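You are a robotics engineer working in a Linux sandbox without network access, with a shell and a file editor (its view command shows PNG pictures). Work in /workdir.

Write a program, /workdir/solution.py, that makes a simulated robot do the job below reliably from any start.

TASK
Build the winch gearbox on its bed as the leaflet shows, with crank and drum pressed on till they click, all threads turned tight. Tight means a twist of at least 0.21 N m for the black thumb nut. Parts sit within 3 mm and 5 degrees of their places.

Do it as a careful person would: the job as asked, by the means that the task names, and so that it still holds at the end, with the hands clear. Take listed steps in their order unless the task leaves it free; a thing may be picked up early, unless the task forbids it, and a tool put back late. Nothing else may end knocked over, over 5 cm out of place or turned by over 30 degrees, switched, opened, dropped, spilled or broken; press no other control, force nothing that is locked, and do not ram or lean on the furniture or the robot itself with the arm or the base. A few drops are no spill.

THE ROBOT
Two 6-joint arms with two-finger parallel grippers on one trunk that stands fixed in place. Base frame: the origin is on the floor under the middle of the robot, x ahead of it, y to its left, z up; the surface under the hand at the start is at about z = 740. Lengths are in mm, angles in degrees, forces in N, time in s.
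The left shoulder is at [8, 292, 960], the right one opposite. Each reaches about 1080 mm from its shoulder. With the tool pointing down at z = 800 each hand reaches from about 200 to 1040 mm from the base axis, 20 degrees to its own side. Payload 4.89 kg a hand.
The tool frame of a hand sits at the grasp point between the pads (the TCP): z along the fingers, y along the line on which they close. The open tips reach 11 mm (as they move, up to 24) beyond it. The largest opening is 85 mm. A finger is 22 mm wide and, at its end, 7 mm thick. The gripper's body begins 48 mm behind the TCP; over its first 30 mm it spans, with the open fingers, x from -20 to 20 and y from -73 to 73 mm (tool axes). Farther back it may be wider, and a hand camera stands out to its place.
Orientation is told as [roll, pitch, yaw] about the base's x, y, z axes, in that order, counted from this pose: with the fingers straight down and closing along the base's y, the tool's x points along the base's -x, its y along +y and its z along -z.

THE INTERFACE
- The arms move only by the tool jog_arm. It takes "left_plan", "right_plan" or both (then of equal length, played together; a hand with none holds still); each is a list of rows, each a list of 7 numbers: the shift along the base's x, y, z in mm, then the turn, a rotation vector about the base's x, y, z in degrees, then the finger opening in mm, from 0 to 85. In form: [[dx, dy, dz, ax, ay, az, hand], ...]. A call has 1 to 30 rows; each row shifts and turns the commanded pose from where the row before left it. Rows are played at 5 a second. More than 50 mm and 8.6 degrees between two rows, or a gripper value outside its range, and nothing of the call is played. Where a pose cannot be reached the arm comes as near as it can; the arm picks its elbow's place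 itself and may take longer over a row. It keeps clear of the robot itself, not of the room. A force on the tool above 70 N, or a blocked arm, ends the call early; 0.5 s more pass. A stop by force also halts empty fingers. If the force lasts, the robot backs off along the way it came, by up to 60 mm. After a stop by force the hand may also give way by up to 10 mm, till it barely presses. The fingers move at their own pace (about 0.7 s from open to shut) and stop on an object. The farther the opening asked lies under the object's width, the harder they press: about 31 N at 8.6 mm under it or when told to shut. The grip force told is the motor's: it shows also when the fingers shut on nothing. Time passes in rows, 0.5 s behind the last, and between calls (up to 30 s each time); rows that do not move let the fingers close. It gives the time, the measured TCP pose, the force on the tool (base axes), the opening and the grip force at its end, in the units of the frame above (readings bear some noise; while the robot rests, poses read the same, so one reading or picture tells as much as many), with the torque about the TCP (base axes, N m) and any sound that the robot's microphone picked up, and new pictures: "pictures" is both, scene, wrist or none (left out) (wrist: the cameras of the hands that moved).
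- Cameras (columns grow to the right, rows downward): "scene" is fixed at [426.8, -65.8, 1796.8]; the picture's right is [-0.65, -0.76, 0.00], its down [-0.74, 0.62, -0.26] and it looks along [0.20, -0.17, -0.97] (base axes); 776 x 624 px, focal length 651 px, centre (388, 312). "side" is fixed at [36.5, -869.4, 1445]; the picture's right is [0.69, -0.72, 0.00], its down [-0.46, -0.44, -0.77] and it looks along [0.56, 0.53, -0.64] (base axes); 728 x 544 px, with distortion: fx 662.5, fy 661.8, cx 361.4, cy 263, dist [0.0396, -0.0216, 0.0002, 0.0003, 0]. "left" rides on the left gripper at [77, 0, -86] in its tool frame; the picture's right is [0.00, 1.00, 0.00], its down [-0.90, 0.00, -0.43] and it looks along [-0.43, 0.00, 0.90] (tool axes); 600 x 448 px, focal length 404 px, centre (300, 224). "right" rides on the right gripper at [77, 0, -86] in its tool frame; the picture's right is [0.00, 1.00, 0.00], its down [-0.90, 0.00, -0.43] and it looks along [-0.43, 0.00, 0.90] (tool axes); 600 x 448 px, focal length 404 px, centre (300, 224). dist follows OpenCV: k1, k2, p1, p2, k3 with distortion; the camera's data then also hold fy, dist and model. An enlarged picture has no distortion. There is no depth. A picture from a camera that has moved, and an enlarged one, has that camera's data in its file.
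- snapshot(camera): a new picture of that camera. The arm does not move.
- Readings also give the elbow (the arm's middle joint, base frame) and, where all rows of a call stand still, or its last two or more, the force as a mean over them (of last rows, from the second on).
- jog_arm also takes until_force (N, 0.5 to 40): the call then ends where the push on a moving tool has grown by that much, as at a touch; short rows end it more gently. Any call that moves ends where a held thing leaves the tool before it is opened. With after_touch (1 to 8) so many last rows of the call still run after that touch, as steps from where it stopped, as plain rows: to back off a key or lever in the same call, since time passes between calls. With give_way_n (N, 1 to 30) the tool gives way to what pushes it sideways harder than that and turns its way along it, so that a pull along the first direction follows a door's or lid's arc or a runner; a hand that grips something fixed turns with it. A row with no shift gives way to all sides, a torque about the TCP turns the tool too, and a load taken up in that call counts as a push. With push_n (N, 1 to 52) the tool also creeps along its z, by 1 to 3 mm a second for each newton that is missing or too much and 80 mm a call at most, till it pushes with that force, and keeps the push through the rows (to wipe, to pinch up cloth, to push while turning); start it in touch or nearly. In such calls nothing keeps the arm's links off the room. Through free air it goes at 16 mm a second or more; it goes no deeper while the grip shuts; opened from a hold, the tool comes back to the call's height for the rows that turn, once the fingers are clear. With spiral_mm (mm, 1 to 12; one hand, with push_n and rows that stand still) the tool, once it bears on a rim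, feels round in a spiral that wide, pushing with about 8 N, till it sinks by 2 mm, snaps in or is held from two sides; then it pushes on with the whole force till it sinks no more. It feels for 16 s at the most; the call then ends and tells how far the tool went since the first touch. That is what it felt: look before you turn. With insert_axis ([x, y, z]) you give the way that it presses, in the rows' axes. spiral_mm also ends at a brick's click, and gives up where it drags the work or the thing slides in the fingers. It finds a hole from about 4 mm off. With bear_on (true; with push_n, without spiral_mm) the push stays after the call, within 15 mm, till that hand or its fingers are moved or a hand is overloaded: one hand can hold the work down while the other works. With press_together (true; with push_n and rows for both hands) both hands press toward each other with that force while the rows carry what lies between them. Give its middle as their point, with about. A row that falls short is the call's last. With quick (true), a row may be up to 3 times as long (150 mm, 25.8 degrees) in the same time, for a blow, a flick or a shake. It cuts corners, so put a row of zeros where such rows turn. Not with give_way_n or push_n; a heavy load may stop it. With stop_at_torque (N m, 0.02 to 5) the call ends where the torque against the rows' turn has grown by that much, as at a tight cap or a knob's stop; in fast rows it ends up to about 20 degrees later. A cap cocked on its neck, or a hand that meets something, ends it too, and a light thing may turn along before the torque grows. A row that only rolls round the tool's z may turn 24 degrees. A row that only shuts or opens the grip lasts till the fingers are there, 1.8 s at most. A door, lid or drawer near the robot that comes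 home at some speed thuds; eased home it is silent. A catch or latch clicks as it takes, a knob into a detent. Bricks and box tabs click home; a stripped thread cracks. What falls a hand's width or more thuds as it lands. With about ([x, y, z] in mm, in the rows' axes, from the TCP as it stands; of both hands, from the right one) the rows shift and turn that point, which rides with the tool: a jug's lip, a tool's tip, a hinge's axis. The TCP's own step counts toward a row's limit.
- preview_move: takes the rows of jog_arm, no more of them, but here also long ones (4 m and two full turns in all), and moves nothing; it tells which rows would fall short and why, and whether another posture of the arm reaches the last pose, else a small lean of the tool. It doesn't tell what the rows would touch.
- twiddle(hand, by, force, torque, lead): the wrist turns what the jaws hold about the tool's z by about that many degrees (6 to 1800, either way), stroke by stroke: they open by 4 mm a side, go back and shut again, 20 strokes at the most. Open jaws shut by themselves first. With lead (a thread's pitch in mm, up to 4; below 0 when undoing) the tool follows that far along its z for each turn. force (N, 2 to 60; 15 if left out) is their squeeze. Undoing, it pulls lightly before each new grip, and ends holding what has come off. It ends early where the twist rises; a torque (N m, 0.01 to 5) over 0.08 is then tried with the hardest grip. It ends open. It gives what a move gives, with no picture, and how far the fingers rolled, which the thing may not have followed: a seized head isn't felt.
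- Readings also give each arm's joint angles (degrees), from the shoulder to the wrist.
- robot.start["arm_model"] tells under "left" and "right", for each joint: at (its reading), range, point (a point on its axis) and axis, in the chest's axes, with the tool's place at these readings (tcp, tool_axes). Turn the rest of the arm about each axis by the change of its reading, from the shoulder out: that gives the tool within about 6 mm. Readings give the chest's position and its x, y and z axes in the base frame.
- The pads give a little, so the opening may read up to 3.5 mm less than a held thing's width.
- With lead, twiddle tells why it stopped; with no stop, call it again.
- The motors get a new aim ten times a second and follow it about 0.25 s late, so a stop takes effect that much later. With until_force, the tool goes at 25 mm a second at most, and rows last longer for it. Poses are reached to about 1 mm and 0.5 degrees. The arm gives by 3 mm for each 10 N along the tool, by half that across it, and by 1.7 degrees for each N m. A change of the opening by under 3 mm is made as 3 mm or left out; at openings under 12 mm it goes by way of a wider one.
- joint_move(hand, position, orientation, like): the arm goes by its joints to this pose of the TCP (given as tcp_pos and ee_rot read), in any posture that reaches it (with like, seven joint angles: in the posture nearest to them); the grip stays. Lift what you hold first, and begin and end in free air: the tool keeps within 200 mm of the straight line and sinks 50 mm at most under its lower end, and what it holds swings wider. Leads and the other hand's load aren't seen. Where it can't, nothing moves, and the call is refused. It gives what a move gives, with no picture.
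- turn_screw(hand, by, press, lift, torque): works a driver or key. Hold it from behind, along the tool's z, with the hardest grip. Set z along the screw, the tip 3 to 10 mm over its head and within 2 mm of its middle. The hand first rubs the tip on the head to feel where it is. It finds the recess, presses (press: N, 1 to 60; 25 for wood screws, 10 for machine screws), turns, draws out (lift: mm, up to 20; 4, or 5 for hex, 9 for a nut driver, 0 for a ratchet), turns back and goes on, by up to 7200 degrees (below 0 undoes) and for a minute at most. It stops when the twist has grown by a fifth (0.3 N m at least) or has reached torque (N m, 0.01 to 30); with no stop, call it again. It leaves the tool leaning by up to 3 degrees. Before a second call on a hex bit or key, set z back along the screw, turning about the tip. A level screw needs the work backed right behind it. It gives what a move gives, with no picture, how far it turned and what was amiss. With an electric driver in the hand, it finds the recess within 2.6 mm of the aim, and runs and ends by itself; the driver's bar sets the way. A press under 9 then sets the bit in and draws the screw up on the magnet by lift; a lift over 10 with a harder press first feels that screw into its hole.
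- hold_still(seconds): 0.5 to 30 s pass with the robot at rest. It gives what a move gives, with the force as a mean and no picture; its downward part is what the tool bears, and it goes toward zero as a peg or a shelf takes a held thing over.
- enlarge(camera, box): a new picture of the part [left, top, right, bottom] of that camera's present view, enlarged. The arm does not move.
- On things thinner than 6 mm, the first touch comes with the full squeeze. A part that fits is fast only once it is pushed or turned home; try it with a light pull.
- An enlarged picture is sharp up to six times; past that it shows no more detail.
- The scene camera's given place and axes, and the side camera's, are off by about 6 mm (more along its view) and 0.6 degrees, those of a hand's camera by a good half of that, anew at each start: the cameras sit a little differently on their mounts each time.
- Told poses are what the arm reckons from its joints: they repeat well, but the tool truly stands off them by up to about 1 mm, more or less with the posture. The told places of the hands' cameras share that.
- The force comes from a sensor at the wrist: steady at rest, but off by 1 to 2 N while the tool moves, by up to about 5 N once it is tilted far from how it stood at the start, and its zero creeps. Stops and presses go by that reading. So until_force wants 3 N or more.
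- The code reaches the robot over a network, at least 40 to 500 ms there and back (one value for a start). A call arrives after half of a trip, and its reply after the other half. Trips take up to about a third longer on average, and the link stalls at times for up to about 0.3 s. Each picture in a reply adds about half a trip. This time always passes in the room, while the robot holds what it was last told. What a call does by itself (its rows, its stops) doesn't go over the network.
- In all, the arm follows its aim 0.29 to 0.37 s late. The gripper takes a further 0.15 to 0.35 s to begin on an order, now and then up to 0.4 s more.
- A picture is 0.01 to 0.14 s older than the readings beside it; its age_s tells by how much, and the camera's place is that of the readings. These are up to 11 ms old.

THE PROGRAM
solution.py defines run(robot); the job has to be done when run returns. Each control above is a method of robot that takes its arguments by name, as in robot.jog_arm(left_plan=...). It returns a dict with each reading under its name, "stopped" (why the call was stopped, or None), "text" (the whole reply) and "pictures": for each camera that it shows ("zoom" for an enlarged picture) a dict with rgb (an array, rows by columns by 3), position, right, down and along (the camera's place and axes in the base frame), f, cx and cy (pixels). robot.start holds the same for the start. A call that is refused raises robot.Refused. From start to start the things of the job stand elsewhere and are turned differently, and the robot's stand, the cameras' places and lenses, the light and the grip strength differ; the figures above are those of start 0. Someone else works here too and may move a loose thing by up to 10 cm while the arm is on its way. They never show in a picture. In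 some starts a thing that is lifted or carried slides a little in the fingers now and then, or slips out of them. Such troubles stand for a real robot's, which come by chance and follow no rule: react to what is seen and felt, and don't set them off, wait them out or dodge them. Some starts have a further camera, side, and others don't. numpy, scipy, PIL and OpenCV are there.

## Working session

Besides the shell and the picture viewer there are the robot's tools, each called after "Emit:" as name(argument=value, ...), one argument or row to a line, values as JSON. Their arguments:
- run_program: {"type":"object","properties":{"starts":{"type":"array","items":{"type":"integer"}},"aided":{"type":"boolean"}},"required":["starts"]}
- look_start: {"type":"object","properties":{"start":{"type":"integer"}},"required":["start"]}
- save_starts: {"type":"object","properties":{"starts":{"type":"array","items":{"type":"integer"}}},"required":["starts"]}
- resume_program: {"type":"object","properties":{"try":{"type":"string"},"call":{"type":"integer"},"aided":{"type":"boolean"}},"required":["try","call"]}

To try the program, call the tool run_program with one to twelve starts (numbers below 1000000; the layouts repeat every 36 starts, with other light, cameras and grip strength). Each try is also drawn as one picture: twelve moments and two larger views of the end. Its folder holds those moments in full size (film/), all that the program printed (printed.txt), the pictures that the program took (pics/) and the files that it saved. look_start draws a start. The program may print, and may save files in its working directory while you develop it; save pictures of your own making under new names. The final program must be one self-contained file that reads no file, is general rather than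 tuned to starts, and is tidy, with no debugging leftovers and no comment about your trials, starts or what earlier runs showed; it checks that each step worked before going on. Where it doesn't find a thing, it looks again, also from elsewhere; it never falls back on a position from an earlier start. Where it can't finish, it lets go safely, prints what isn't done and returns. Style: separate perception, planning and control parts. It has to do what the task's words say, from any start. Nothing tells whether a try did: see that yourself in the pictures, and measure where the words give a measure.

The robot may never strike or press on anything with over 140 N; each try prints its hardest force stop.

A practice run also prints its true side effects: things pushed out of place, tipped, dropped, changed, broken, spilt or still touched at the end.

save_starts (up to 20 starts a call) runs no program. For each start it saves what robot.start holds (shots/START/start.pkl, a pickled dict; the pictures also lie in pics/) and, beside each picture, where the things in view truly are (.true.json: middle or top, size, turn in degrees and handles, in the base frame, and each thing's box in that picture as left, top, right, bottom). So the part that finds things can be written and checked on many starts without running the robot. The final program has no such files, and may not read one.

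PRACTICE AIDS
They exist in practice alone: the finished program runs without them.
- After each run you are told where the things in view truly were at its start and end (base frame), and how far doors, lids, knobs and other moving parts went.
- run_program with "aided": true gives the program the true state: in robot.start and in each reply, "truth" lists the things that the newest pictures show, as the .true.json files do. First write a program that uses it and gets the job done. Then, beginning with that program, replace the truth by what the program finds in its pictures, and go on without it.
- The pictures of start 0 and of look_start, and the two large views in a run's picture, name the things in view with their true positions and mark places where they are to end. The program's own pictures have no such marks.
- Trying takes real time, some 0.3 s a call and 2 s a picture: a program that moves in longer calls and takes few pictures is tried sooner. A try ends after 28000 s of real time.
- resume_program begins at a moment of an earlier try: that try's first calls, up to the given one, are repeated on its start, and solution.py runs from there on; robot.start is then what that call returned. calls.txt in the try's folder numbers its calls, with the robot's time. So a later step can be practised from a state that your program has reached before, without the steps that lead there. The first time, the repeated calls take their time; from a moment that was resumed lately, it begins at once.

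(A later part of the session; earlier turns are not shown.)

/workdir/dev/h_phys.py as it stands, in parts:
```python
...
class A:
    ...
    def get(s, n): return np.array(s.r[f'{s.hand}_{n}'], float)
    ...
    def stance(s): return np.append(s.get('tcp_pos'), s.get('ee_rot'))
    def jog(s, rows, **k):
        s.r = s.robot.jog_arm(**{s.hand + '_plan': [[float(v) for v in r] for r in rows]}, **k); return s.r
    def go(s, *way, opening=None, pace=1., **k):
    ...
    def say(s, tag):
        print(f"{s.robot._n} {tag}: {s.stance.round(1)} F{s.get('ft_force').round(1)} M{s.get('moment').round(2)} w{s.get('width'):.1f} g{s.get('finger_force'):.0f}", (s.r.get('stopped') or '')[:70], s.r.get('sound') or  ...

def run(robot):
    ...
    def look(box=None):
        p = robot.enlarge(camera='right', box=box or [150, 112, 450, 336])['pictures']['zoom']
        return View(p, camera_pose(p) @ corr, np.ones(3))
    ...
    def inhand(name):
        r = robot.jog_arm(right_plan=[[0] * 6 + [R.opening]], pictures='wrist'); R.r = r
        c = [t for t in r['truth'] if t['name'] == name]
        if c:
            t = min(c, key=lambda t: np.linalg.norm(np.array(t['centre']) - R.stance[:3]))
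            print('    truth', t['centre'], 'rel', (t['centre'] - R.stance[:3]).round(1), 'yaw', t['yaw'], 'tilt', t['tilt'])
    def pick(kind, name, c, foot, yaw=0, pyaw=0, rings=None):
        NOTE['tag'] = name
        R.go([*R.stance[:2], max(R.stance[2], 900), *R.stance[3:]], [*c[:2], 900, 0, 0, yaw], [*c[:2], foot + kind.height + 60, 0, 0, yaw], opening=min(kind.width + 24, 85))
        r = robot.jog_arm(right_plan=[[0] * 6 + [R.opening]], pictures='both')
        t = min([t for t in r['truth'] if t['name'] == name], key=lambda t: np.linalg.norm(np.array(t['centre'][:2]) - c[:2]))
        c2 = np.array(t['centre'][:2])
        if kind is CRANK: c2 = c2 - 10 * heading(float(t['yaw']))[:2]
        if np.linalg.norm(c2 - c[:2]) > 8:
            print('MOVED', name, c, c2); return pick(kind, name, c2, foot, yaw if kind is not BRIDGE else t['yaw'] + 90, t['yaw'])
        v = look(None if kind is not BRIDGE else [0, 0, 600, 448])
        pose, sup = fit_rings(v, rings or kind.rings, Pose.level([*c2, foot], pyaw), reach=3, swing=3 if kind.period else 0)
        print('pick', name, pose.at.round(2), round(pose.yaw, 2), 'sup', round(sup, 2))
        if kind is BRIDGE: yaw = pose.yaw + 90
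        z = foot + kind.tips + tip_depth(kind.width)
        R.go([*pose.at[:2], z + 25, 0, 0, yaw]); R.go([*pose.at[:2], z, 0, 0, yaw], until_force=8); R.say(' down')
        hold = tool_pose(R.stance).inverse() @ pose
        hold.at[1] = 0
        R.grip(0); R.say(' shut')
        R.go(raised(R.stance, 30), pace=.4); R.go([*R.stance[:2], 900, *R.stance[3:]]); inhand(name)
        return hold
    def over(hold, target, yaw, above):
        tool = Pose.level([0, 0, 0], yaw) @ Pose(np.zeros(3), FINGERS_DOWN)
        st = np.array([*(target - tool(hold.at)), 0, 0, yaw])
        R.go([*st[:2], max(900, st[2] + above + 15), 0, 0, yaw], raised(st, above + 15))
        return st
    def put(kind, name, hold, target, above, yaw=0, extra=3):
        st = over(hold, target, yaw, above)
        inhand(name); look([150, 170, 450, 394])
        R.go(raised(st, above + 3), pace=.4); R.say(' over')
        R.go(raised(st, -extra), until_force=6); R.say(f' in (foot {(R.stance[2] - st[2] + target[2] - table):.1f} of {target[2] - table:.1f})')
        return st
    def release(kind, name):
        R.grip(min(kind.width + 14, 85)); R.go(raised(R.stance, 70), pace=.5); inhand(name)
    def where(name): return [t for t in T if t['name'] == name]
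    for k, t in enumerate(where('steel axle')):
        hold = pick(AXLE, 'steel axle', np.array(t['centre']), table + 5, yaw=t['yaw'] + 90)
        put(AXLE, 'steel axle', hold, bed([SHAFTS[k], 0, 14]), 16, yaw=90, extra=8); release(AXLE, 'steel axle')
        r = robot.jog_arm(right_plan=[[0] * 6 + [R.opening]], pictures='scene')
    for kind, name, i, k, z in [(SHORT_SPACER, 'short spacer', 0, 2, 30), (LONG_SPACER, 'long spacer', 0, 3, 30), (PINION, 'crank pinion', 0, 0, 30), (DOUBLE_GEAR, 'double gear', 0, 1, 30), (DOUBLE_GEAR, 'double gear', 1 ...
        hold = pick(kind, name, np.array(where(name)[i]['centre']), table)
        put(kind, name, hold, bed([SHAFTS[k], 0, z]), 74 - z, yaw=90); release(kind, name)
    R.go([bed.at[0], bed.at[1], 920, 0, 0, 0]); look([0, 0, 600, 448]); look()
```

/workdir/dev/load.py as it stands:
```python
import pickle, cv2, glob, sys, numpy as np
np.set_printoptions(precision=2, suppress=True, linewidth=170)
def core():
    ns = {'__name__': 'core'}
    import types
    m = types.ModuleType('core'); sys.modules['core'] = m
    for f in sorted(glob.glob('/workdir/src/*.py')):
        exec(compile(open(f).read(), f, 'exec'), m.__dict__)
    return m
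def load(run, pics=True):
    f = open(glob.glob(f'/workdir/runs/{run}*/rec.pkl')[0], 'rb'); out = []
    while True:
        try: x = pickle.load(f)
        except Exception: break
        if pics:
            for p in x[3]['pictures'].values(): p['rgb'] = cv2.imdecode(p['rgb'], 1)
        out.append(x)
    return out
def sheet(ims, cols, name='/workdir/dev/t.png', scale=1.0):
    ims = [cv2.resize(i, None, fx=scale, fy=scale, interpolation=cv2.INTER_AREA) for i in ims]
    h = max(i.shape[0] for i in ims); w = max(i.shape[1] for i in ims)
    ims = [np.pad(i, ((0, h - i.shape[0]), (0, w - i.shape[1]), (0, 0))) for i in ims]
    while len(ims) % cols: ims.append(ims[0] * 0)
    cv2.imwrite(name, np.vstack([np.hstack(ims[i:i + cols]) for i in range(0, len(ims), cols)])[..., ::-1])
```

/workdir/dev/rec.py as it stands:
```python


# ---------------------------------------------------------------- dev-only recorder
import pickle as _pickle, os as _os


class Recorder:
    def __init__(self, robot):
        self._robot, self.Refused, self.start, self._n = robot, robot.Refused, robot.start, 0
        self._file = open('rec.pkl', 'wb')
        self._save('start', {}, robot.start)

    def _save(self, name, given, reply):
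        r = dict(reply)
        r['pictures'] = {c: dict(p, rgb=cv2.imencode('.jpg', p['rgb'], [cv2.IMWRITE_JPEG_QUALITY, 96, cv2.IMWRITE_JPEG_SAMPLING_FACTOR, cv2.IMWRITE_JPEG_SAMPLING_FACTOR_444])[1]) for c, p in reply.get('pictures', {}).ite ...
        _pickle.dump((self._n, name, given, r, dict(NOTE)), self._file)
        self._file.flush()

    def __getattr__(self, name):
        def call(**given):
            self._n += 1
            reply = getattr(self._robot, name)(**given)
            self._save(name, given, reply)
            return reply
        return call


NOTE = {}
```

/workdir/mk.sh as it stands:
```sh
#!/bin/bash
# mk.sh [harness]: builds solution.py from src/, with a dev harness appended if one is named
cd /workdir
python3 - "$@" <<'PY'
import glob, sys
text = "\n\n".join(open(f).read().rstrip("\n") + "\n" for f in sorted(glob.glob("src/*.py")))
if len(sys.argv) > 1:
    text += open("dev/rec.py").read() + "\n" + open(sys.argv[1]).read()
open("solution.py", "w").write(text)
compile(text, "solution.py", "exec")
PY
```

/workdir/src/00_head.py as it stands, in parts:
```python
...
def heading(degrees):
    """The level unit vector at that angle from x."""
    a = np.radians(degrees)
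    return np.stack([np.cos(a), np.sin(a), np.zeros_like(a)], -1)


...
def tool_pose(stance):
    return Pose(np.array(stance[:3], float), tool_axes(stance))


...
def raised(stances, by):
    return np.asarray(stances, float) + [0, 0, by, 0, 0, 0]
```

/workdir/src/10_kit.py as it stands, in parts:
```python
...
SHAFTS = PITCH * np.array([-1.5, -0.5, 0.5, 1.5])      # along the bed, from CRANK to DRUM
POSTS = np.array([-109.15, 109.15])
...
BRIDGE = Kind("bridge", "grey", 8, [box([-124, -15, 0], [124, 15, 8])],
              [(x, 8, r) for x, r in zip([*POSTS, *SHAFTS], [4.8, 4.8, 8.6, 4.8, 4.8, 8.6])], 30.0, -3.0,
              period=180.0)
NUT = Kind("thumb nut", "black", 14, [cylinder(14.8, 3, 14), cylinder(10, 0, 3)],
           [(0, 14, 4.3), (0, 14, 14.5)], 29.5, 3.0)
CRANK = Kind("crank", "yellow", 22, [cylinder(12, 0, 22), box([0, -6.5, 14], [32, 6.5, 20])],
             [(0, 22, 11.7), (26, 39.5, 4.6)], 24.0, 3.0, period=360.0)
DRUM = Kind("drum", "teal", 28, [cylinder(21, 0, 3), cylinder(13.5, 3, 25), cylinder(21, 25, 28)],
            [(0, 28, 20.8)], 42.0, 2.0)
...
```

View /workdir/dev/t.png

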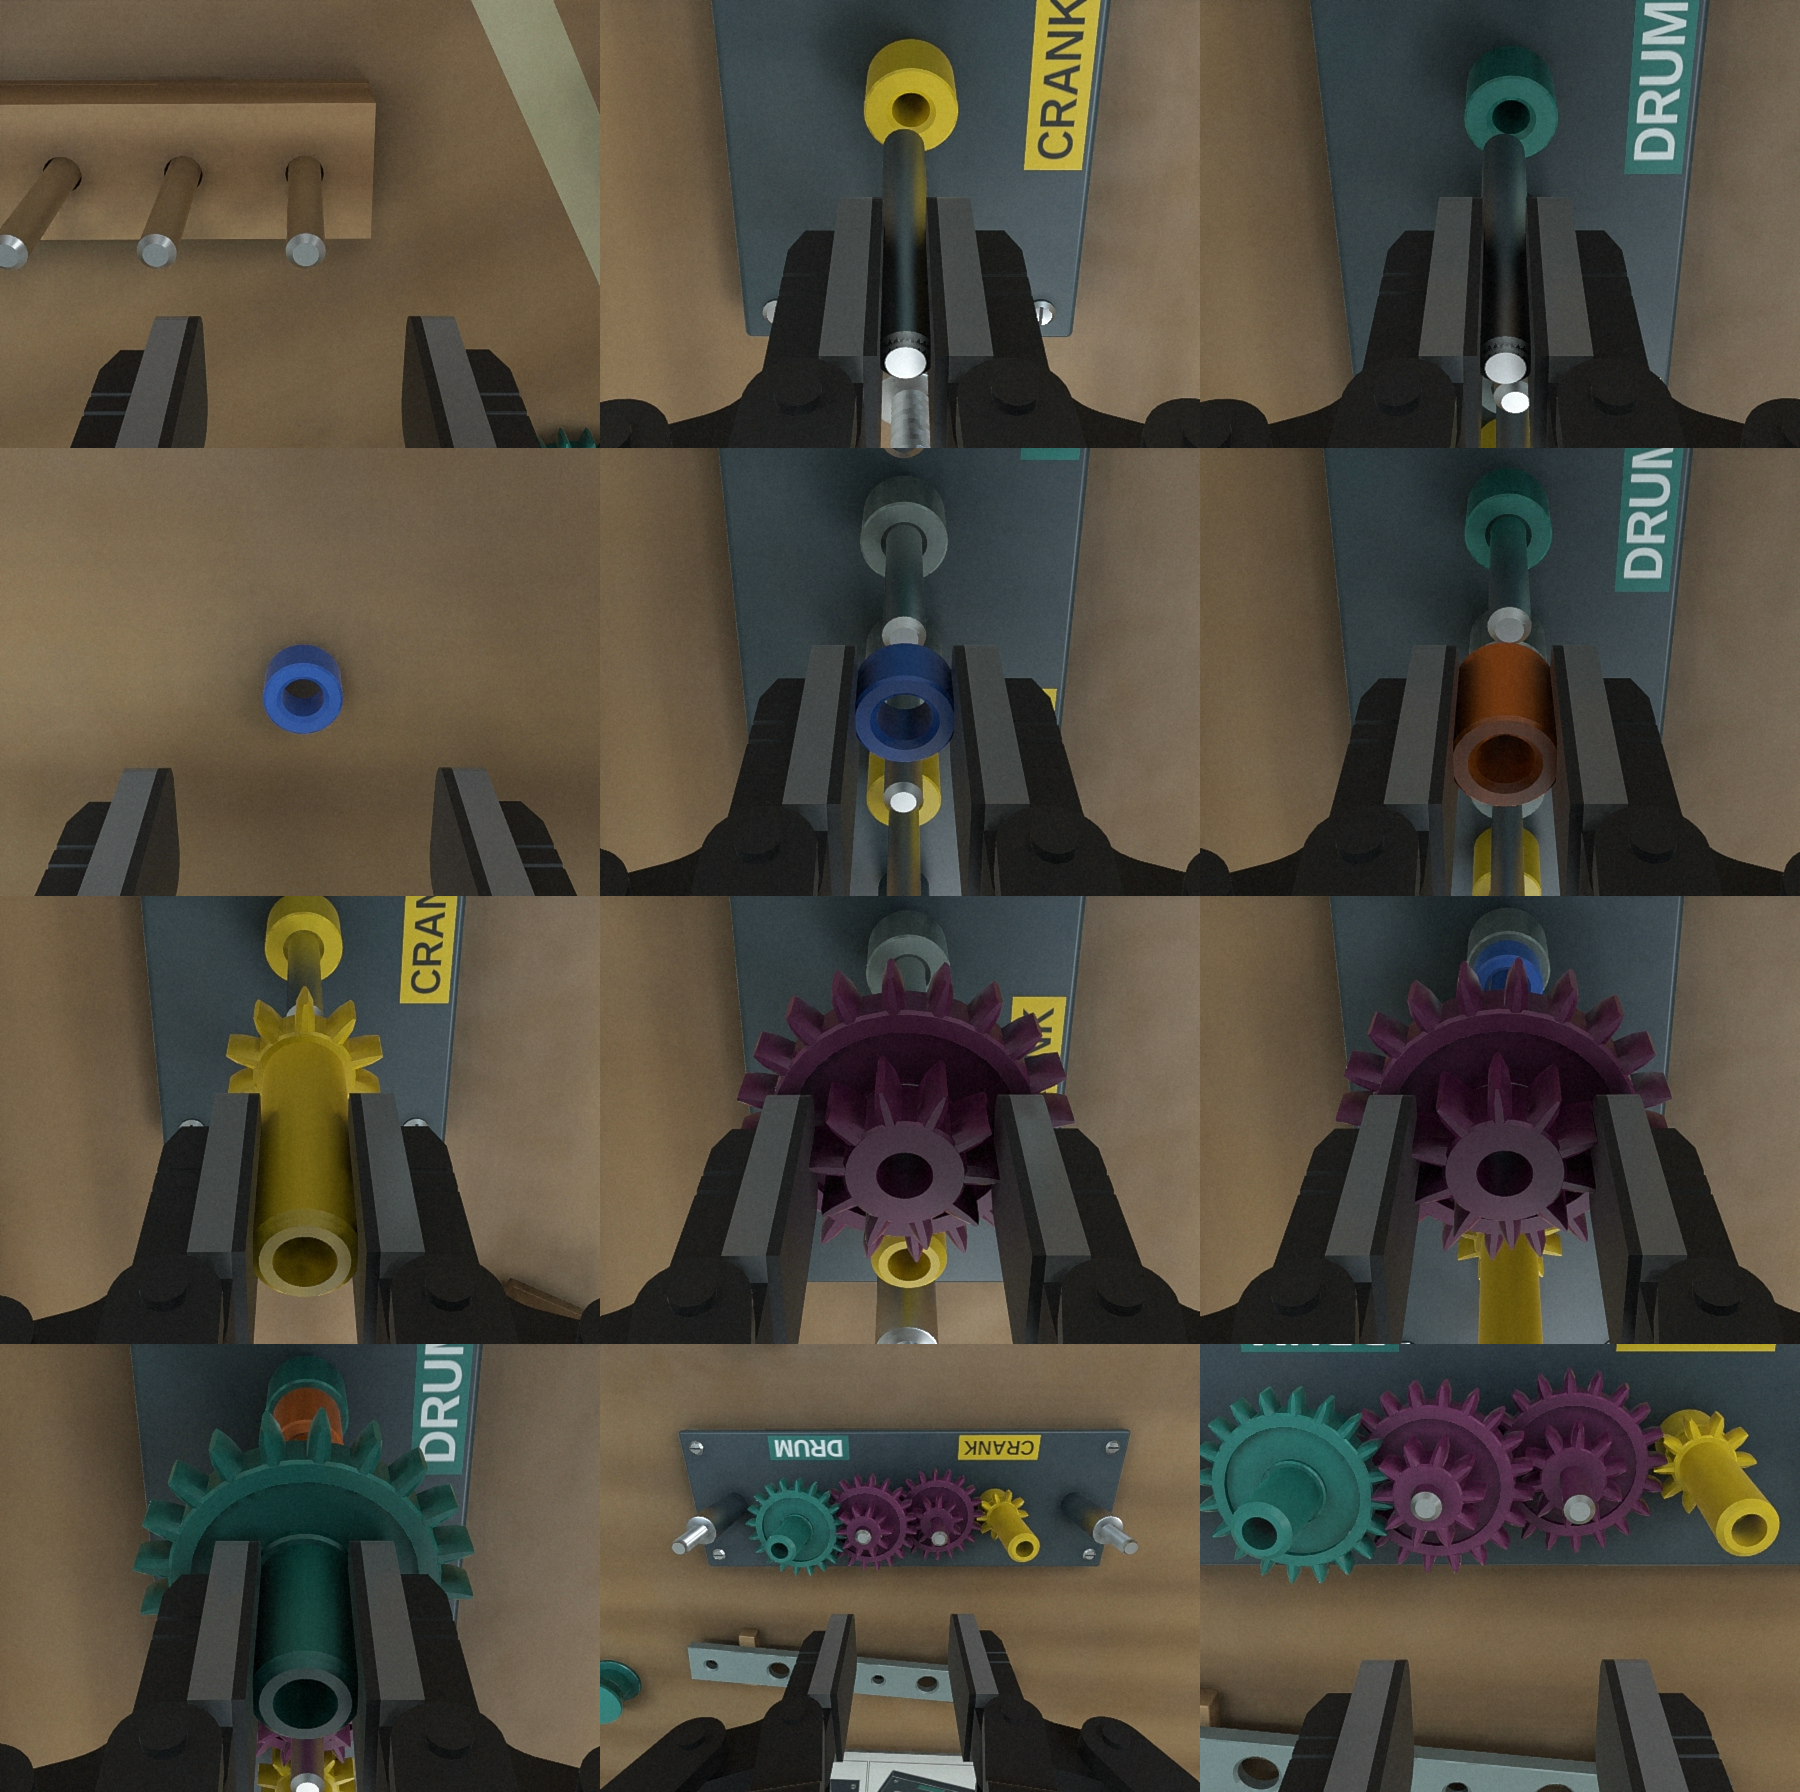

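```bash
cd /workdir && python3 - <<'E'
s=open('dev/h_phys.py').read()
s=s.replace("""        return st
    def release""","""        def foot(): return R.stance[2] - st[2] + target[2] - table
        if kind is NUT: return st
        for attempt in range(3):
            if foot() < target[2] - table + 1: break
            w = [0] * 4 if not kind.teeth else [3, 3, 3, 3, -3, -3, -3, -3, -3, -3, -3, -3, 3, 3, 3, 3]
            if kind in (CRANK, DRUM): break
            R.jog([[0, 0, 0, 0, 0, a, R.opening] for a in w], push_n=6); R.say(f' wiggle foot {foot():.1f}'); print(R.r['text'][:200].replace(chr(10), ' | '))
            R.go(raised([*R.stance[:2], st[2], *R.stance[3:]], -extra), until_force=8); R.say(f' again foot {foot():.1f}')
        return st
    def release""")
s=s.replace("bed([SHAFTS[k], 0, 14]), 16, yaw=90, extra=8","bed([SHAFTS[k], 0, 12]), 18, yaw=90, extra=4").replace("74 - z","72 - z")
s+="""
    t = where('bearing bridge')[0]
    hold = pick(BRIDGE, 'bearing bridge', np.array(t['centre']), table + 12, yaw=t['yaw'] + 90, pyaw=t['yaw'])
    hb = (tool_pose([0, 0, 0, 0, 0, 0]) @ hold).yaw; print('bridge yaw in hand', hb)
E"""[:-1]
s=s.replace("yaw=t['yaw'] + 90, pyaw=t['yaw'])","yaw=t['yaw'] + 180, pyaw=t['yaw'])").replace("if kind is BRIDGE: yaw = pose.yaw + 90","if kind is BRIDGE: yaw = pose.yaw + 180")
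s=s.replace("yaw if kind is not BRIDGE else t['yaw'] + 90","yaw if kind is not BRIDGE else t['yaw'] + 180")
s+="""    put(BRIDGE, 'bearing bridge', hold, bed([0, 0, 62]), 26, yaw=90); release(BRIDGE, 'bearing bridge')
    R.go([bed.at[0] + 20, bed.at[1], 930, 0, 0, 0]); look([0, 0, 600, 448])
    for i in range(2):
        hold = pick(NUT, 'black thumb nut', np.array(where('black thumb nut')[i]['centre']), table)
        put(NUT, 'black thumb nut', hold, bed([POSTS[i], 0, 80]), 8, yaw=90)
        for k in range(6):
            R.r = robot.twiddle(hand='right', by=1440, lead=1.25, torque=0.35); R.say(' twiddle'); print(R.r['text'][:330].replace(chr(10), ' | '))
            if k == 0: print({k: v for k, v in R.r.items() if k not in ('text', 'truth', 'pictures')})
            R.opening = float(R.get('width')); inhand('black thumb nut'); look([150, 170, 450, 394])
            if R.stance[2] < table + 70 + 3 + 24 + 1: break
        release(NUT, 'black thumb nut')
    for kind, name, k in [(DRUM, 'string drum', 3), (CRANK, 'hand crank', 0)]:
        t = where(name)[0]; c = np.array(t['centre'])
        if kind is CRANK: c = c - 10 * heading(float(t['yaw']))
        hold = pick(kind, name, c, table, yaw=0 if kind is DRUM else t['yaw'], pyaw=t['yaw'])
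        st = put(kind, name, hold, bed([SHAFTS[k], 0, 72]), 15, yaw=90 if kind is DRUM else -90)
        for f in (10, 18, 26):
            R.jog([[0] * 6 + [0]] * 10, push_n=f); R.say(f' push {f} foot {R.stance[2] - st[2] + 72:.1f}'); print(R.r['text'][:200].replace(chr(10), ' | ')); inhand(name)
        release(kind, name)
    R.go([bed.at[0] + 20, bed.at[1], 950, 0, 0, 0]); look([0, 0, 600, 448])
    R.go([bed.at[0] + 120, bed.at[1], 860, 0, -35, 0]); look([0, 0, 600, 448])
"""
open('dev/h_phys.py','w').write(s)
E
./mk.sh dev/h_phys.py
```

```text
(no output)
```

Emit:
run_program(
  starts=[0],
  aided=true,
)

```text
start 0: the program ran to its end; ended at 765 s after 328 calls; force stops 0; side effects: none; picture: runs/011_start0/film.png
truly, at the start (base frame, mm): steel axle middle [592.0, -49.0, 775.0], turned -119.0 degrees; steel axle middle [577.0, -75.0, 775.0], turned -119.0 degrees; steel axle middle [563.0, -102.0, 775.0], turned -119.0 degrees; steel axle middle [549.0, -128.0, 775.0], turned -119.0 degrees; short spacer middle [490.0, -681.0, 745.0], turned 144.0 degrees; long spacer middle [570.0, -562.0, 750.0], turned -104.0 degrees; crank pinion middle [823.0, -28.0, 767.0], turned -109.0 degrees; double gear middle [481.0, -205.0, 749.0], turned 157.0 degrees; double gear middle [773.0, -129.0, 749.0], turned -67.0 degrees; drum gear middle [743.0, -32.0, 757.0], turned -10.0 degrees; bearing bridge middle [768.0, -388.0, 756.0], turned -96.0 degrees; black thumb nut middle [501.0, -624.0, 747.0], turned -153.0 degrees; black thumb nut middle [692.0, -736.0, 747.0], turned -21.0 degrees; hand crank middle [518.0, -423.0, 760.0], turned 123.0 degrees; string drum middle [787.0, -590.0, 754.0], turned 1.0 degrees; red thumb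 nut middle [717.0, 210.0, 855.0], turned -90.0 degrees
truly, at the end (base frame, mm): steel axle middle [632.0, -293.0, 782.0], turned 2.0 degrees; steel axle middle [632.0, -331.0, 782.0], turned 22.0 degrees; steel axle middle [632.0, -369.0, 782.0], turned 11.0 degrees; steel axle middle [633.0, -407.0, 782.0], turned 2.0 degrees; short spacer middle [632.0, -369.0, 775.0], turned -118.0 degrees; long spacer middle [633.0, -407.0, 780.0], turned -7.0 degrees; crank pinion middle [633.0, -293.0, 797.0], turned 40.0 degrees; double gear middle [632.0, -331.0, 779.0], turned -140.0 degrees; double gear middle [632.0, -369.0, 789.0], turned 47.0 degrees; drum gear middle [633.0, -407.0, 807.0], turned 78.0 degrees; bearing bridge middle [633.0, -350.0, 805.0], turned -90.0 degrees; black thumb nut middle [632.0, -242.0, 816.0], turned 17.0 degrees; black thumb nut middle [721.0, -469.0, 755.0], turned 172.0 degrees; hand crank middle [633.0, -303.0, 831.0], turned -90.0 degrees; string drum middle [633.0, -407.0, 825.0], turned 91.0 degrees; bridge rest middle [770.0, -388.0, 746.0], turned -95.0 degrees
91.0 tilt 0
296  push 26 foot 71.2: [ 632.9 -406.9  835.5   -0.2    0.    89.9] F[-4.7  3.6 26.7] M[-0.05  0.19 -0.01] w41.6 g31  
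time_s: 710.1 | left_tcp_pos: [419.0, 449.8, 1119.9] | left_ee_rot: [0.0, 0.0, 0.0] | left_ft_force: [-0.1, 0.0, 0.7] | left_mean force: [-0.04, 0.01, 0.66] | left_moment: [-0.03, -0.03, 0.0] | left_width: 85.2 | l
    truth [633.0, -407.0, 825.0] rel [  0.   -0.1 -10.5] yaw 91.0 tilt 0
    truth [633.0, -407.0, 825.0] rel [  0.5   0.2 -69.9] yaw 91.0 tilt 0
pick hand crank [ 524.17 -432.26  740.03] 123.0 sup 0.85
305  down: [ 524.2 -432.6  766.8   -0.1   -0.2  122.9] F[-0.1  0.8  1.6] M[-0.1  -0.01 -0.01] w48.0 g0  
306  shut: [ 524.1 -432.7  766.8   -0.1   -0.2  122.9] F[0.3 0.9 1.6] M[-0.11  0.06  0.  ] w24.0 g31  
    truth [518.0, -423.0, 893.0] rel [-5.7  9.5 -6.9] yaw 123.0 tilt 0
    truth [633.0, -305.0, 862.0] rel [ -0.4 -11.1  -6.4] yaw -90.0 tilt 0
314  over: [ 632.1 -292.6  856.9   -0.1    0.   -89.8] F[-0.4  1.1  1.4] M[-0.16 -0.03 -0.01] w24.0 g31  
315  in (foot 82.3 of 72.0): [ 632.3 -292.3  849.1   -0.1    0.   -89.8] F[-0.1  0.6  1. ] M[-0.09  0.   -0.02] w24.0 g31 stopped in row 2 (right hand): the force on the tool changed by as muc 
316  push 10 foot 71.9: [ 632.9 -292.4  838.7   -0.1   -0.3  -89.8] F[-1.4  1.1  9.5] M[-0.25  0.1  -0.01] w24.0 g31  
time_s: 745.0 | left_tcp_pos: [419.4, 449.5, 1119.8] | left_ee_rot: [0.0, 0.0, 0.0] | left_ft_force: [0.1, -0.2, 0.9] | left_mean force: [0.03, -0.13, 0.82] | left_moment: [-0.02, 0.03, 0.01] | left_width: 85.2 | l
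    truth [633.0, -304.0, 832.0] rel [  0.1 -11.6  -6.7] yaw -90.0 tilt 2
318  push 18 foot 71.5: [ 633.1 -292.4  838.3    0.1   -0.1  -89.8] F[-2.2  2.5 17.5] M[-0.17  0.13 -0.02] w24.0 g30  
time_s: 748.8 | left_tcp_pos: [419.2, 449.6, 1119.9] | left_ee_rot: [0.0, 0.0, 0.0] | left_ft_force: [0.2, -0.2, 1.1] | left_mean force: [0.04, -0.15, 0.89] | left_moment: [-0.01, 0.03, 0.01] | left_width: 85.2 | l
    truth [633.0, -304.0, 832.0] rel [ -0.1 -11.6  -6.3] yaw -90.0 tilt 2
320  push 26 foot 66.1: [ 632.6 -292.   832.9    0.1    0.   -89.8] F[-3.2  2.4 23.7] M[-0.13  0.22 -0.02] w24.0 g31  
time_s: 752.6 | left_tcp_pos: [419.1, 449.7, 1119.9] | left_ee_rot: [0.0, 0.0, 0.0] | left_ft_force: [0.0, -0.1, 1.0] | left_mean force: [0.0, -0.14, 0.92] | left_moment: [-0.03, 0.02, 0.01] | left_width: 85.2 | le
    truth [633.0, -303.0, 831.0] rel [  0.4 -11.   -1.9] yaw -90.0 tilt 0
    truth [633.0, -303.0, 831.0] rel [  0.1 -10.7 -62.2] yaw -90.0 tilt 0
```

```bash
cd /workdir; grep -v '^time_s' runs/011_start0/printed.txt | grep -n -E 'wiggle|again| in \(' | cut -c1-170 | head -24; echo; grep -v '^time_s' runs/011_start0/printed.txt | sed -n '/pick bearing/,/pick hand crank/p' | cut -c1-230 | grep -v -E 'down:|shut:'; python3 - <<'E'
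import sys; sys.path.insert(0,'dev')
from load import *
L=load('011',False)
for x in L:
    extra=[l for l in x[3]['text'].split('\n') if not l.startswith(('left_','right_','time_s','chest')) and 'picture' not in l and 'truth' not in l]
    if x[1]=='twiddle' or 'push_n' in x[2]: print(x[0],x[1],x[2].get('push_n'),extra[:4])
E
```

```text
7:15  in (foot 28.1 of 12.0): [ 632.4 -292.3  824.     0.    -0.3   90.2] F[0.  0.8 0. ] M[-0.04  0.01 -0.02] w8.0 g31 stopped in row 2 (right hand): the force on the too
8:16  wiggle foot 20.6: [ 632.2 -292.   816.5    0.    -0.3   90.2] F[0.1 0.5 0.2] M[-0.02  0.03  0.01] w8.0 g30  
9:17  again foot 12.3: [ 631.8 -291.9  808.2    0.    -0.3   90.2] F[0.4 0.4 1.5] M[-0.03  0.02  0.02] w8.0 g30 stopped in row 2 (right hand): the force on the tool chang
17:35  in (foot 27.8 of 12.0): [ 632.  -331.   823.8    0.    -0.3   90. ] F[ 0.4  1.2 -0.4] M[-0.02  0.01  0.  ] w8.0 g31 stopped in row 2 (right hand): the force on the
18:36  wiggle foot 24.0: [ 632.4 -331.2  820.     0.1   -0.4   90. ] F[-2.2  2.3  0.8] M[ 0.06  0.04 -0.01] w8.0 g30  
19:37  again foot 12.1: [ 632.4 -331.1  808.1    0.1   -0.4   90. ] F[-0.6  0.8  1.5] M[-0.04 -0.03  0.  ] w8.0 g31 stopped in row 3 (right hand): the force on the tool c
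27:55  in (foot 12.2 of 12.0): [ 632.4 -368.2  807.7    0.1   -0.1   90.2] F[-0.4  0.7  1.6] M[-0.01  0.07  0.  ] w8.0 g31 stopped in row 3 (right hand): the force on the
35:73  in (foot 27.5 of 12.0): [ 632.2 -406.1  823.6   -0.1   -0.1   90.3] F[-0.7  1.1  1.2] M[ 0.02  0.05 -0.01] w8.0 g30 stopped in row 2 (right hand): the force on the
36:74  wiggle foot 24.5: [ 632.4 -406.3  820.6    0.    -0.3   90.4] F[-1.6  2.8  0.1] M[ 0.03  0.07 -0.01] w8.0 g31  
37:75  again foot 11.7: [ 632.1 -406.1  807.8   -0.1   -0.2   90.3] F[0.1 1.6 1.2] M[-0.07  0.06  0.01] w8.0 g30 stopped in row 3 (right hand): the force on the tool chan
45:93  in (foot 30.0 of 30.0): [ 632.4 -369.2  796.3    0.    -0.1   90.1] F[0.  0.3 2. ] M[ 0.   -0.01  0.01] w15.6 g31 stopped in row 4 (right hand): the force on the t
53:110  in (foot 29.9 of 30.0): [ 632.4 -407.   796.3   -0.1    0.    89.9] F[-0.6  1.   1.5] M[-0.09 -0.03  0.  ] w15.6 g31 stopped in row 4 (right hand): the force on t
61:127  in (foot 28.8 of 30.0): [ 632.3 -293.   821.3    0.2    0.3   90.2] F[-1.2  0.9  5.4] M[-0.1   0.01  0.  ] w14.8 g31  
69:144  in (foot 30.5 of 30.0): [ 632.3 -329.9  803.9   -0.1    0.    90.3] F[-0.5  1.1  1.3] M[-0.05  0.   -0.01] w29.2 g31 stopped in row 4 (right hand): the force on t
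77:161  in (foot 46.3 of 40.0): [ 632.4 -369.8  820.3    0.3    0.1   90.2] F[-0.9  0.2  0.8] M[-0.15 -0.04  0.  ] w28.8 g31 stopped in row 3 (right hand): the force on t
78:162  wiggle foot 40.2: [ 632.4 -369.   814.2    0.2    0.2   89.9] F[-1.4  0.9  6.3] M[-0.16 -0.01 -0.02] w28.8 g31  
79:163  again foot 40.0: [ 632.7 -368.8  814.     0.1    0.2   89.9] F[-1.8  1.2 12.6] M[-0.11  0.04  0.  ] w28.8 g31  
87:180  in (foot 57.3 of 50.0): [ 632.9 -407.   832.     0.     0.    90.3] F[-0.9  0.2  0.4] M[-0.05 -0.08 -0.01] w14.8 g30 stopped in row 2 (right hand): the force on t
88:181  wiggle foot 50.4: [ 632.4 -407.3  825.1   -0.1    0.2   90.1] F[-1.4  0.2  6.1] M[-0.12  0.01  0.  ] w14.8 g31  
89:182  again foot 50.2: [ 632.7 -407.4  824.9   -0.1    0.3   90.1] F[-2.5  0.4 12.4] M[-0.17  0.08 -0.01] w14.8 g31  
98:202  in (foot 61.0 of 62.0): [ 632.5 -350.4  821.6   -0.3    0.    90.1] F[-0.5  0.8  0.8] M[-0.11 -0.05 -0.01] w30.0 g30 stopped in row 4 (right hand): the force on t
106:221  in (foot 82.7 of 80.0): [ 632.3 -241.3  848.5    0.     0.1   89.7] F[-0.2  0.5  0.5] M[-0.09 -0.01 -0.02] w28.8 g31 stopped in row 2 (right hand): the force on 
127:256  in (foot 84.8 of 80.0): [ 632.2 -459.7  851.5    0.     0.2   89.9] F[-0.1  1.7  2.4] M[-0.16  0.03  0.  ] w29.2 g30 stopped in row 1 (right hand): the force on 
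148:291  in (foot 72.4 of 72.0): [ 632.8 -407.4  836.7   -0.1    0.1   89.9] F[-0.4  1.1  1.9] M[-0.15 -0.01  0.  ] w41.6 g30 stopped in row 3 (right hand): the force on 

pick bearing bridge [ 767.31 -388.5   752.03] -96.5 sup 0.5
    truth [767.0, -388.0, 883.0] rel [ -0.3   0.6 -16.7] yaw -97.0 tilt 0
bridge yaw in hand -179.89999984769145
    truth [632.0, -349.0, 847.0] rel [ -0.3   0.9 -16.8] yaw -90.0 tilt 0
201  over: [ 632.5 -350.1  851.4    0.     0.2   89.9] F[-0.3  0.8  0.3] M[-0.1  -0.05 -0.01] w30.0 g30  
202  in (foot 61.0 of 62.0): [ 632.5 -350.4  821.6   -0.3    0.    90.1] F[-0.5  0.8  0.8] M[-0.11 -0.05 -0.01] w30.0 g30 stopped in row 4 (right hand): the force on the tool changed by as muc 
    truth [633.0, -350.0, 805.0] rel [  0.9   0.5 -86.9] yaw -90.0 tilt 0
pick black thumb nut [ 500.97 -624.25  740.03] 0.0 sup 0.88
    truth [500.0, -624.0, 881.0] rel [ -0.4   0.1 -18.6] yaw -153.0 tilt 1
    truth [633.0, -242.0, 850.0] rel [  0.1  -0.3 -19.1] yaw -75.0 tilt 1
220  over: [ 632.3 -241.   856.1    0.     0.1   90.2] F[-0.3  0.5  1.4] M[-0.06 -0.04 -0.01] w28.8 g30  
221  in (foot 82.7 of 80.0): [ 632.3 -241.3  848.5    0.     0.1   89.7] F[-0.2  0.5  0.5] M[-0.09 -0.01 -0.02] w28.8 g31 stopped in row 2 (right hand): the force on the tool changed by as muc 
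222  twiddle: [ 631.8 -241.8  846.8   -0.5   -0.1 -150.2] F[-0.4  1.3  0.7] M[-0.18 -0.05  0.  ] w44.0 g0  
{'stopped': None, 'time_s': 444.4, 'left_tcp_pos': [419.6, 449.4, 1119.8], 'left_ee_rot': [0.0, 0.0, 0.0], 'left_ft_force': [-0.1, -0.1, 0.5], 'left_mean force': [-0.05, -0.02, 0.52], 'left_moment': [0.0, 0.01, 0.01], 'left_width'
    truth [632.0, -242.0, 820.0] rel [  0.2  -0.1 -26.8] yaw -135.0 tilt 0
225  twiddle: [ 631.6 -241.7  844.7    0.2    0.8 -150. ] F[-0.2  0.8  1.3] M[-0.1  -0.02 -0.01] w44.0 g0  
    truth [632.0, -242.0, 817.0] rel [  0.4  -0.3 -27.7] yaw 45.0 tilt 0
228  twiddle: [ 632.  -242.   843.6    0.8   -1.2    4. ] F[-0.1  0.8  0.9] M[-0.11 -0.01 -0.01] w44.4 g0 the twist at the wrist rose to the torque asked for 
    truth [632.0, -242.0, 816.0] rel [  0.    0.  -27.6] yaw 19.0 tilt 0
231  twiddle: [ 632.  -242.   843.7    0.7   -1.2    2.1] F[0.2 1.3 0.7] M[-0.18  0.03 -0.02] w44.4 g0 the twist at the wrist rose to the torque asked for 
    truth [632.0, -242.0, 816.0] rel [  0.    0.  -27.7] yaw 19.0 tilt 0
234  twiddle: [ 631.9 -241.9  843.7    0.5   -1.2   -0.8] F[0.4 0.9 1. ] M[-0.13  0.06 -0.01] w44.4 g0 the twist at the wrist rose to the torque asked for 
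    truth [632.0, -242.0, 816.0] rel [  0.1  -0.1 -27.7] yaw 18.0 tilt 0
237  twiddle: [ 631.6 -242.1  849.1    0.5   -1.2   -0.3] F[-0.3  1.   2. ] M[-0.12  0.   -0.02] w0.0 g25 the grip shut on nothing 
    truth [632.0, -242.0, 816.0] rel [  0.4   0.1 -33.1] yaw 17.0 tilt 0
    truth [632.0, -242.0, 816.0] rel [   0.6   -0.1 -103.2] yaw 17.0 tilt 0
pick black thumb nut [ 693.03 -736.22  740.03] 0.0 sup 0.86
    truth [692.0, -736.0, 880.0] rel [ -0.9   0.2 -19.9] yaw -20.0 tilt 1
    truth [633.0, -461.0, 850.0] rel [  0.2  -0.8 -20.2] yaw 73.0 tilt 1
255  over: [ 632.4 -459.8  857.6    0.     0.2   89.9] F[-0.1  1.   1.6] M[-0.13  0.   -0.01] w29.2 g30  
256  in (foot 84.8 of 80.0): [ 632.2 -459.7  851.5    0.     0.2   89.9] F[-0.1  1.7  2.4] M[-0.16  0.03  0.  ] w29.2 g30 stopped in row 1 (right hand): the force on the tool changed by as muc 
257  twiddle: [ 634.6 -464.8  852.7   -0.7   -0.5    9.8] F[0.1 1.  1.2] M[-0.13  0.02 -0.01] w0.0 g24 the grip shut on nothing 
{'stopped': 'the grip shut on nothing', 'time_s': 652.7, 'left_tcp_pos': [419.7, 449.4, 1119.8], 'left_ee_rot': [0.0, 0.0, 0.0], 'left_ft_force': [0.0, -0.3, 0.8], 'left_mean force': [0.14, -0.36, 0.94], 'left_moment': [0.03, -0.0
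    truth [721.0, -469.0, 755.0] rel [ 86.4  -4.2 -97.7] yaw 172.0 tilt 90
260  twiddle: [ 634.6 -464.8  852.7   -0.7   -0.5    9.8] F[0.2 1.1 1.2] M[-0.13  0.03 -0.01] w0.0 g24 the jaws are shut, and hold nothing 
    truth [721.0, -469.0, 755.0] rel [ 86.4  -4.2 -97.8] yaw 172.0 tilt 90
263  twiddle: [ 634.6 -464.8  852.7   -0.7   -0.5    9.8] F[-0.1  1.2  1.3] M[-0.16  0.   -0.01] w0.0 g23 the jaws are shut, and hold nothing 
    truth [721.0, -469.0, 755.0] rel [ 86.4  -4.2 -97.8] yaw 172.0 tilt 90
266  twiddle: [ 634.6 -464.8  852.7   -0.7   -0.5    9.8] F[-0.2  1.3  1.2] M[-0.17 -0.01 -0.02] w0.0 g23 the jaws are shut, and hold nothing 
    truth [721.0, -469.0, 755.0] rel [ 86.4  -4.2 -97.8] yaw 172.0 tilt 90
269  twiddle: [ 634.6 -464.8  852.7   -0.7   -0.5    9.8] F[0.1 1.1 1.1] M[-0.15  0.01 -0.03] w0.0 g24 the jaws are shut, and hold nothing 
    truth [721.0, -469.0, 755.0] rel [ 86.4  -4.2 -97.8] yaw 172.0 tilt 90
272  twiddle: [ 634.6 -464.8  852.8   -0.7   -0.5    9.8] F[0.1 1.1 1.3] M[-0.15  0.04 -0.02] w0.0 g24 the jaws are shut, and hold nothing 
    truth [721.0, -469.0, 755.0] rel [ 86.4  -4.2 -97.7] yaw 172.0 tilt 90
    truth [721.0, -469.0, 755.0] rel [  86.7   -4.4 -167.6] yaw 172.0 tilt 90
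pick string drum [ 787.38 -589.84  740.03] 1.0 sup 0.92
    truth [787.0, -590.0, 890.0] rel [ -0.2  -0.2 -10.5] yaw 1.0 tilt 0
    truth [632.0, -409.0, 857.0] rel [ -0.1  -0.7 -10.4] yaw 91.0 tilt 1
290  over: [ 632.4 -407.   853.1   -0.1    0.1   89.9] F[0.3 1.2 1.1] M[-0.17  0.07  0.  ] w41.6 g30  
291  in (foot 72.4 of 72.0): [ 632.8 -407.4  836.7   -0.1    0.1   89.9] F[-0.4  1.1  1.9] M[-0.15 -0.01  0.  ] w41.6 g30 stopped in row 3 (right hand): the force on the tool changed by as muc 
292  push 10 foot 72.3: [ 633.1 -407.2  836.6   -0.1    0.1   89.9] F[-2.3  1.4 10.9] M[-0.15  0.06  0.  ] w41.6 g30  
    truth [633.0, -407.0, 826.0] rel [ -0.1   0.2 -10.6] yaw 91.0 tilt 0
294  push 18 foot 72.2: [ 633.2 -407.2  836.5   -0.1    0.1   89.9] F[-4.1  1.5 17.5] M[-0.14  0.1  -0.01] w41.6 g31  
    truth [633.0, -407.0, 826.0] rel [ -0.2   0.2 -10.4] yaw 91.0 tilt 0
296  push 26 foot 71.2: [ 632.9 -406.9  835.5   -0.2    0.    89.9] F[-4.7  3.6 26.7] M[-0.05  0.19 -0.01] w41.6 g31  
    truth [633.0, -407.0, 825.0] rel [  0.   -0.1 -10.5] yaw 91.0 tilt 0
    truth [633.0, -407.0, 825.0] rel [  0.5   0.2 -69.9] yaw 91.0 tilt 0
pick hand crank [ 524.17 -432.26  740.03] 123.0 sup 0.85
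16 jog_arm 6 ["right joints allow a turn about the tool's z of: [260.0, -80.0]"]
36 jog_arm 6 ["right joints allow a turn about the tool's z of: [270.0, -80.0]"]
74 jog_arm 6 ["right joints allow a turn about the tool's z of: [270.0, -70.0]"]
162 jog_arm 6 ["right joints allow a turn about the tool's z of: [270.0, -70.0]"]
181 jog_arm 6 ["right joints allow a turn about the tool's z of: [270.0, -70.0]"]
222 twiddle None ['fingers rolled: 1140.0', 'strokes: 7']
225 twiddle None ['fingers rolled: 900.0', 'strokes: 6']
228 twiddle None ['fingers rolled: 383.0', 'strokes: 5', 'stopped: the twist at the wrist rose to the torque asked for']
231 twiddle None ['fingers rolled: 0.0', 'strokes: 2', 'stopped: the twist at the wrist rose to the torque asked for']
234 twiddle None ['fingers rolled: 1.0', 'strokes: 2', 'stopped: the twist at the wrist rose to the torque asked for']
237 twiddle None ['fingers rolled: 0.0', 'strokes: 1', 'stopped: the grip shut on nothing']
257 twiddle None ['fingers rolled: 260.0', 'strokes: 2', 'stopped: the grip shut on nothing']
260 twiddle None ['fingers rolled: 0.0', 'strokes: 0', 'stopped: the jaws are shut, and hold nothing']
263 twiddle None ['fingers rolled: 0.0', 'strokes: 0', 'stopped: the jaws are shut, and hold nothing']
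266 twiddle None ['fingers rolled: 0.0', 'strokes: 0', 'stopped: the jaws are shut, and hold nothing']
269 twiddle None ['fingers rolled: 0.0', 'strokes: 0', 'stopped: the jaws are shut, and hold nothing']
272 twiddle None ['fingers rolled: 0.0', 'strokes: 0', 'stopped: the jaws are shut, and hold nothing']
292 jog_arm 10 ["right joints allow a turn about the tool's z of: [270.0, -70.0]"]
294 jog_arm 18 ["right joints allow a turn about the tool's z of: [270.0, -70.0]"]
296 jog_arm 26 ["right joints allow a turn about the tool's z of: [270.0, -70.0]", 'heard: snap']
316 jog_arm 10 ["right joints allow a turn about the tool's z of: [80.0, -260.0]"]
318 jog_arm 18 ["right joints allow a turn about the tool's z of: [80.0, -260.0]"]
320 jog_arm 26 ["right joints allow a turn about the tool's z of: [80.0, -260.0]", 'heard: snap']
```

```bash
cd /workdir && ls runs/011_start0; awk 'NR%12==0 || /twiddle/' runs/011_start0/calls.txt | cut -c1-100 | head -50; ls -l --time-style=full-iso runs/011_start0/pics/*.png | awk 'NR%10==0{print $7,$9}'
```

```text
calls.txt
film
film.png
pics
printed.txt
rec.pkl
solution.py
12 24.1 s jog_arm
24 42.0 s enlarge
36 62.0 s jog_arm
48 82.3 s jog_arm
60 104.9 s jog_arm
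72 123.6 s jog_arm
84 142.6 s jog_arm
96 163.0 s jog_arm
108 183.5 s enlarge
120 204.8 s jog_arm
132 226.8 s jog_arm
144 247.1 s jog_arm
156 267.1 s jog_arm
168 291.6 s jog_arm
180 310.3 s jog_arm
192 331.6 s jog_arm
204 351.3 s jog_arm
216 370.5 s jog_arm
222 444.4 s twiddle
225 508.4 s twiddle
228 555.7 s twiddle
231 569.4 s twiddle
234 583.2 s twiddle
237 600.3 s twiddle
240 603.3 s jog_arm
252 625.9 s jog_arm
257 652.7 s twiddle
260 656.3 s twiddle
263 659.8 s twiddle
264 660.8 s jog_arm
266 663.4 s twiddle
269 667.0 s twiddle
272 670.5 s twiddle
276 675.9 s jog_arm
288 696.1 s jog_arm
300 716.5 s jog_arm
312 739.1 s jog_arm
324 758.5 s jog_arm
00:00:00.000000000 runs/011_start0/pics/016_zoom.png
00:00:00.000000000 runs/011_start0/pics/050_scene.png
00:00:00.000000000 runs/011_start0/pics/073_scene.png
00:00:00.000000000 runs/011_start0/pics/104_right.png
00:00:00.000000000 runs/011_start0/pics/133_right.png
00:00:00.000000000 runs/011_start0/pics/155_zoom.png
00:00:00.000000000 runs/011_start0/pics/184_zoom.png
00:00:00.000000000 runs/011_start0/pics/216_zoom.png
00:00:00.000000000 runs/011_start0/pics/238_scene.png
00:00:00.000000000 runs/011_start0/pics/262_zoom.png
00:00:00.000000000 runs/011_start0/pics/278_zoom.png
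00:00:00.000000000 runs/011_start0/pics/301_right.png
00:00:00.000000000 runs/011_start0/pics/320_right.png
00:00:00.000000000 runs/011_start0/pics/344_right.png
```

```bash
cd /workdir && python3 - <<'E'
import sys; sys.path.insert(0,'dev')
from load import *
L=load('011')
z=[(x[0],x[4].get('tag'),x[3]['pictures']['zoom']['rgb']) for x in L if 'zoom' in x[3]['pictures']]
print([(i,a,b) for i,(a,b,_) in enumerate(z) if i>18])
sheet([z[i][2] for i in (22,23,24,26,27,29,34,42,44,45,46)],3)
E
```

```text
[(19, 178, 'drum gear'), (20, 187, 'drum gear'), (21, 188, 'drum gear'), (22, 191, 'bearing bridge'), (23, 200, 'bearing bridge'), (24, 207, 'bearing bridge'), (25, 210, 'black thumb nut'), (26, 219, 'black thumb nut'), (27, 224, 'black thumb nut'), (28, 227, 'black thumb nut'), (29, 230, 'black thumb nut'), (30, 233, 'black thumb nut'), (31, 236, 'black thumb nut'), (32, 239, 'black thumb nut'), (33, 245, 'black thumb nut'), (34, 254, 'black thumb nut'), (35, 259, 'black thumb nut'), (36, 262, 'black thumb nut'), (37, 265, 'black thumb nut'), (38, 268, 'black thumb nut'), (39, 271, 'black thumb nut'), (40, 274, 'black thumb nut'), (41, 280, 'string drum'), (42, 289, 'string drum'), (43, 303, 'hand crank'), (44, 313, 'hand crank'), (45, 326, 'hand crank'), (46, 328, 'hand crank')]
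```

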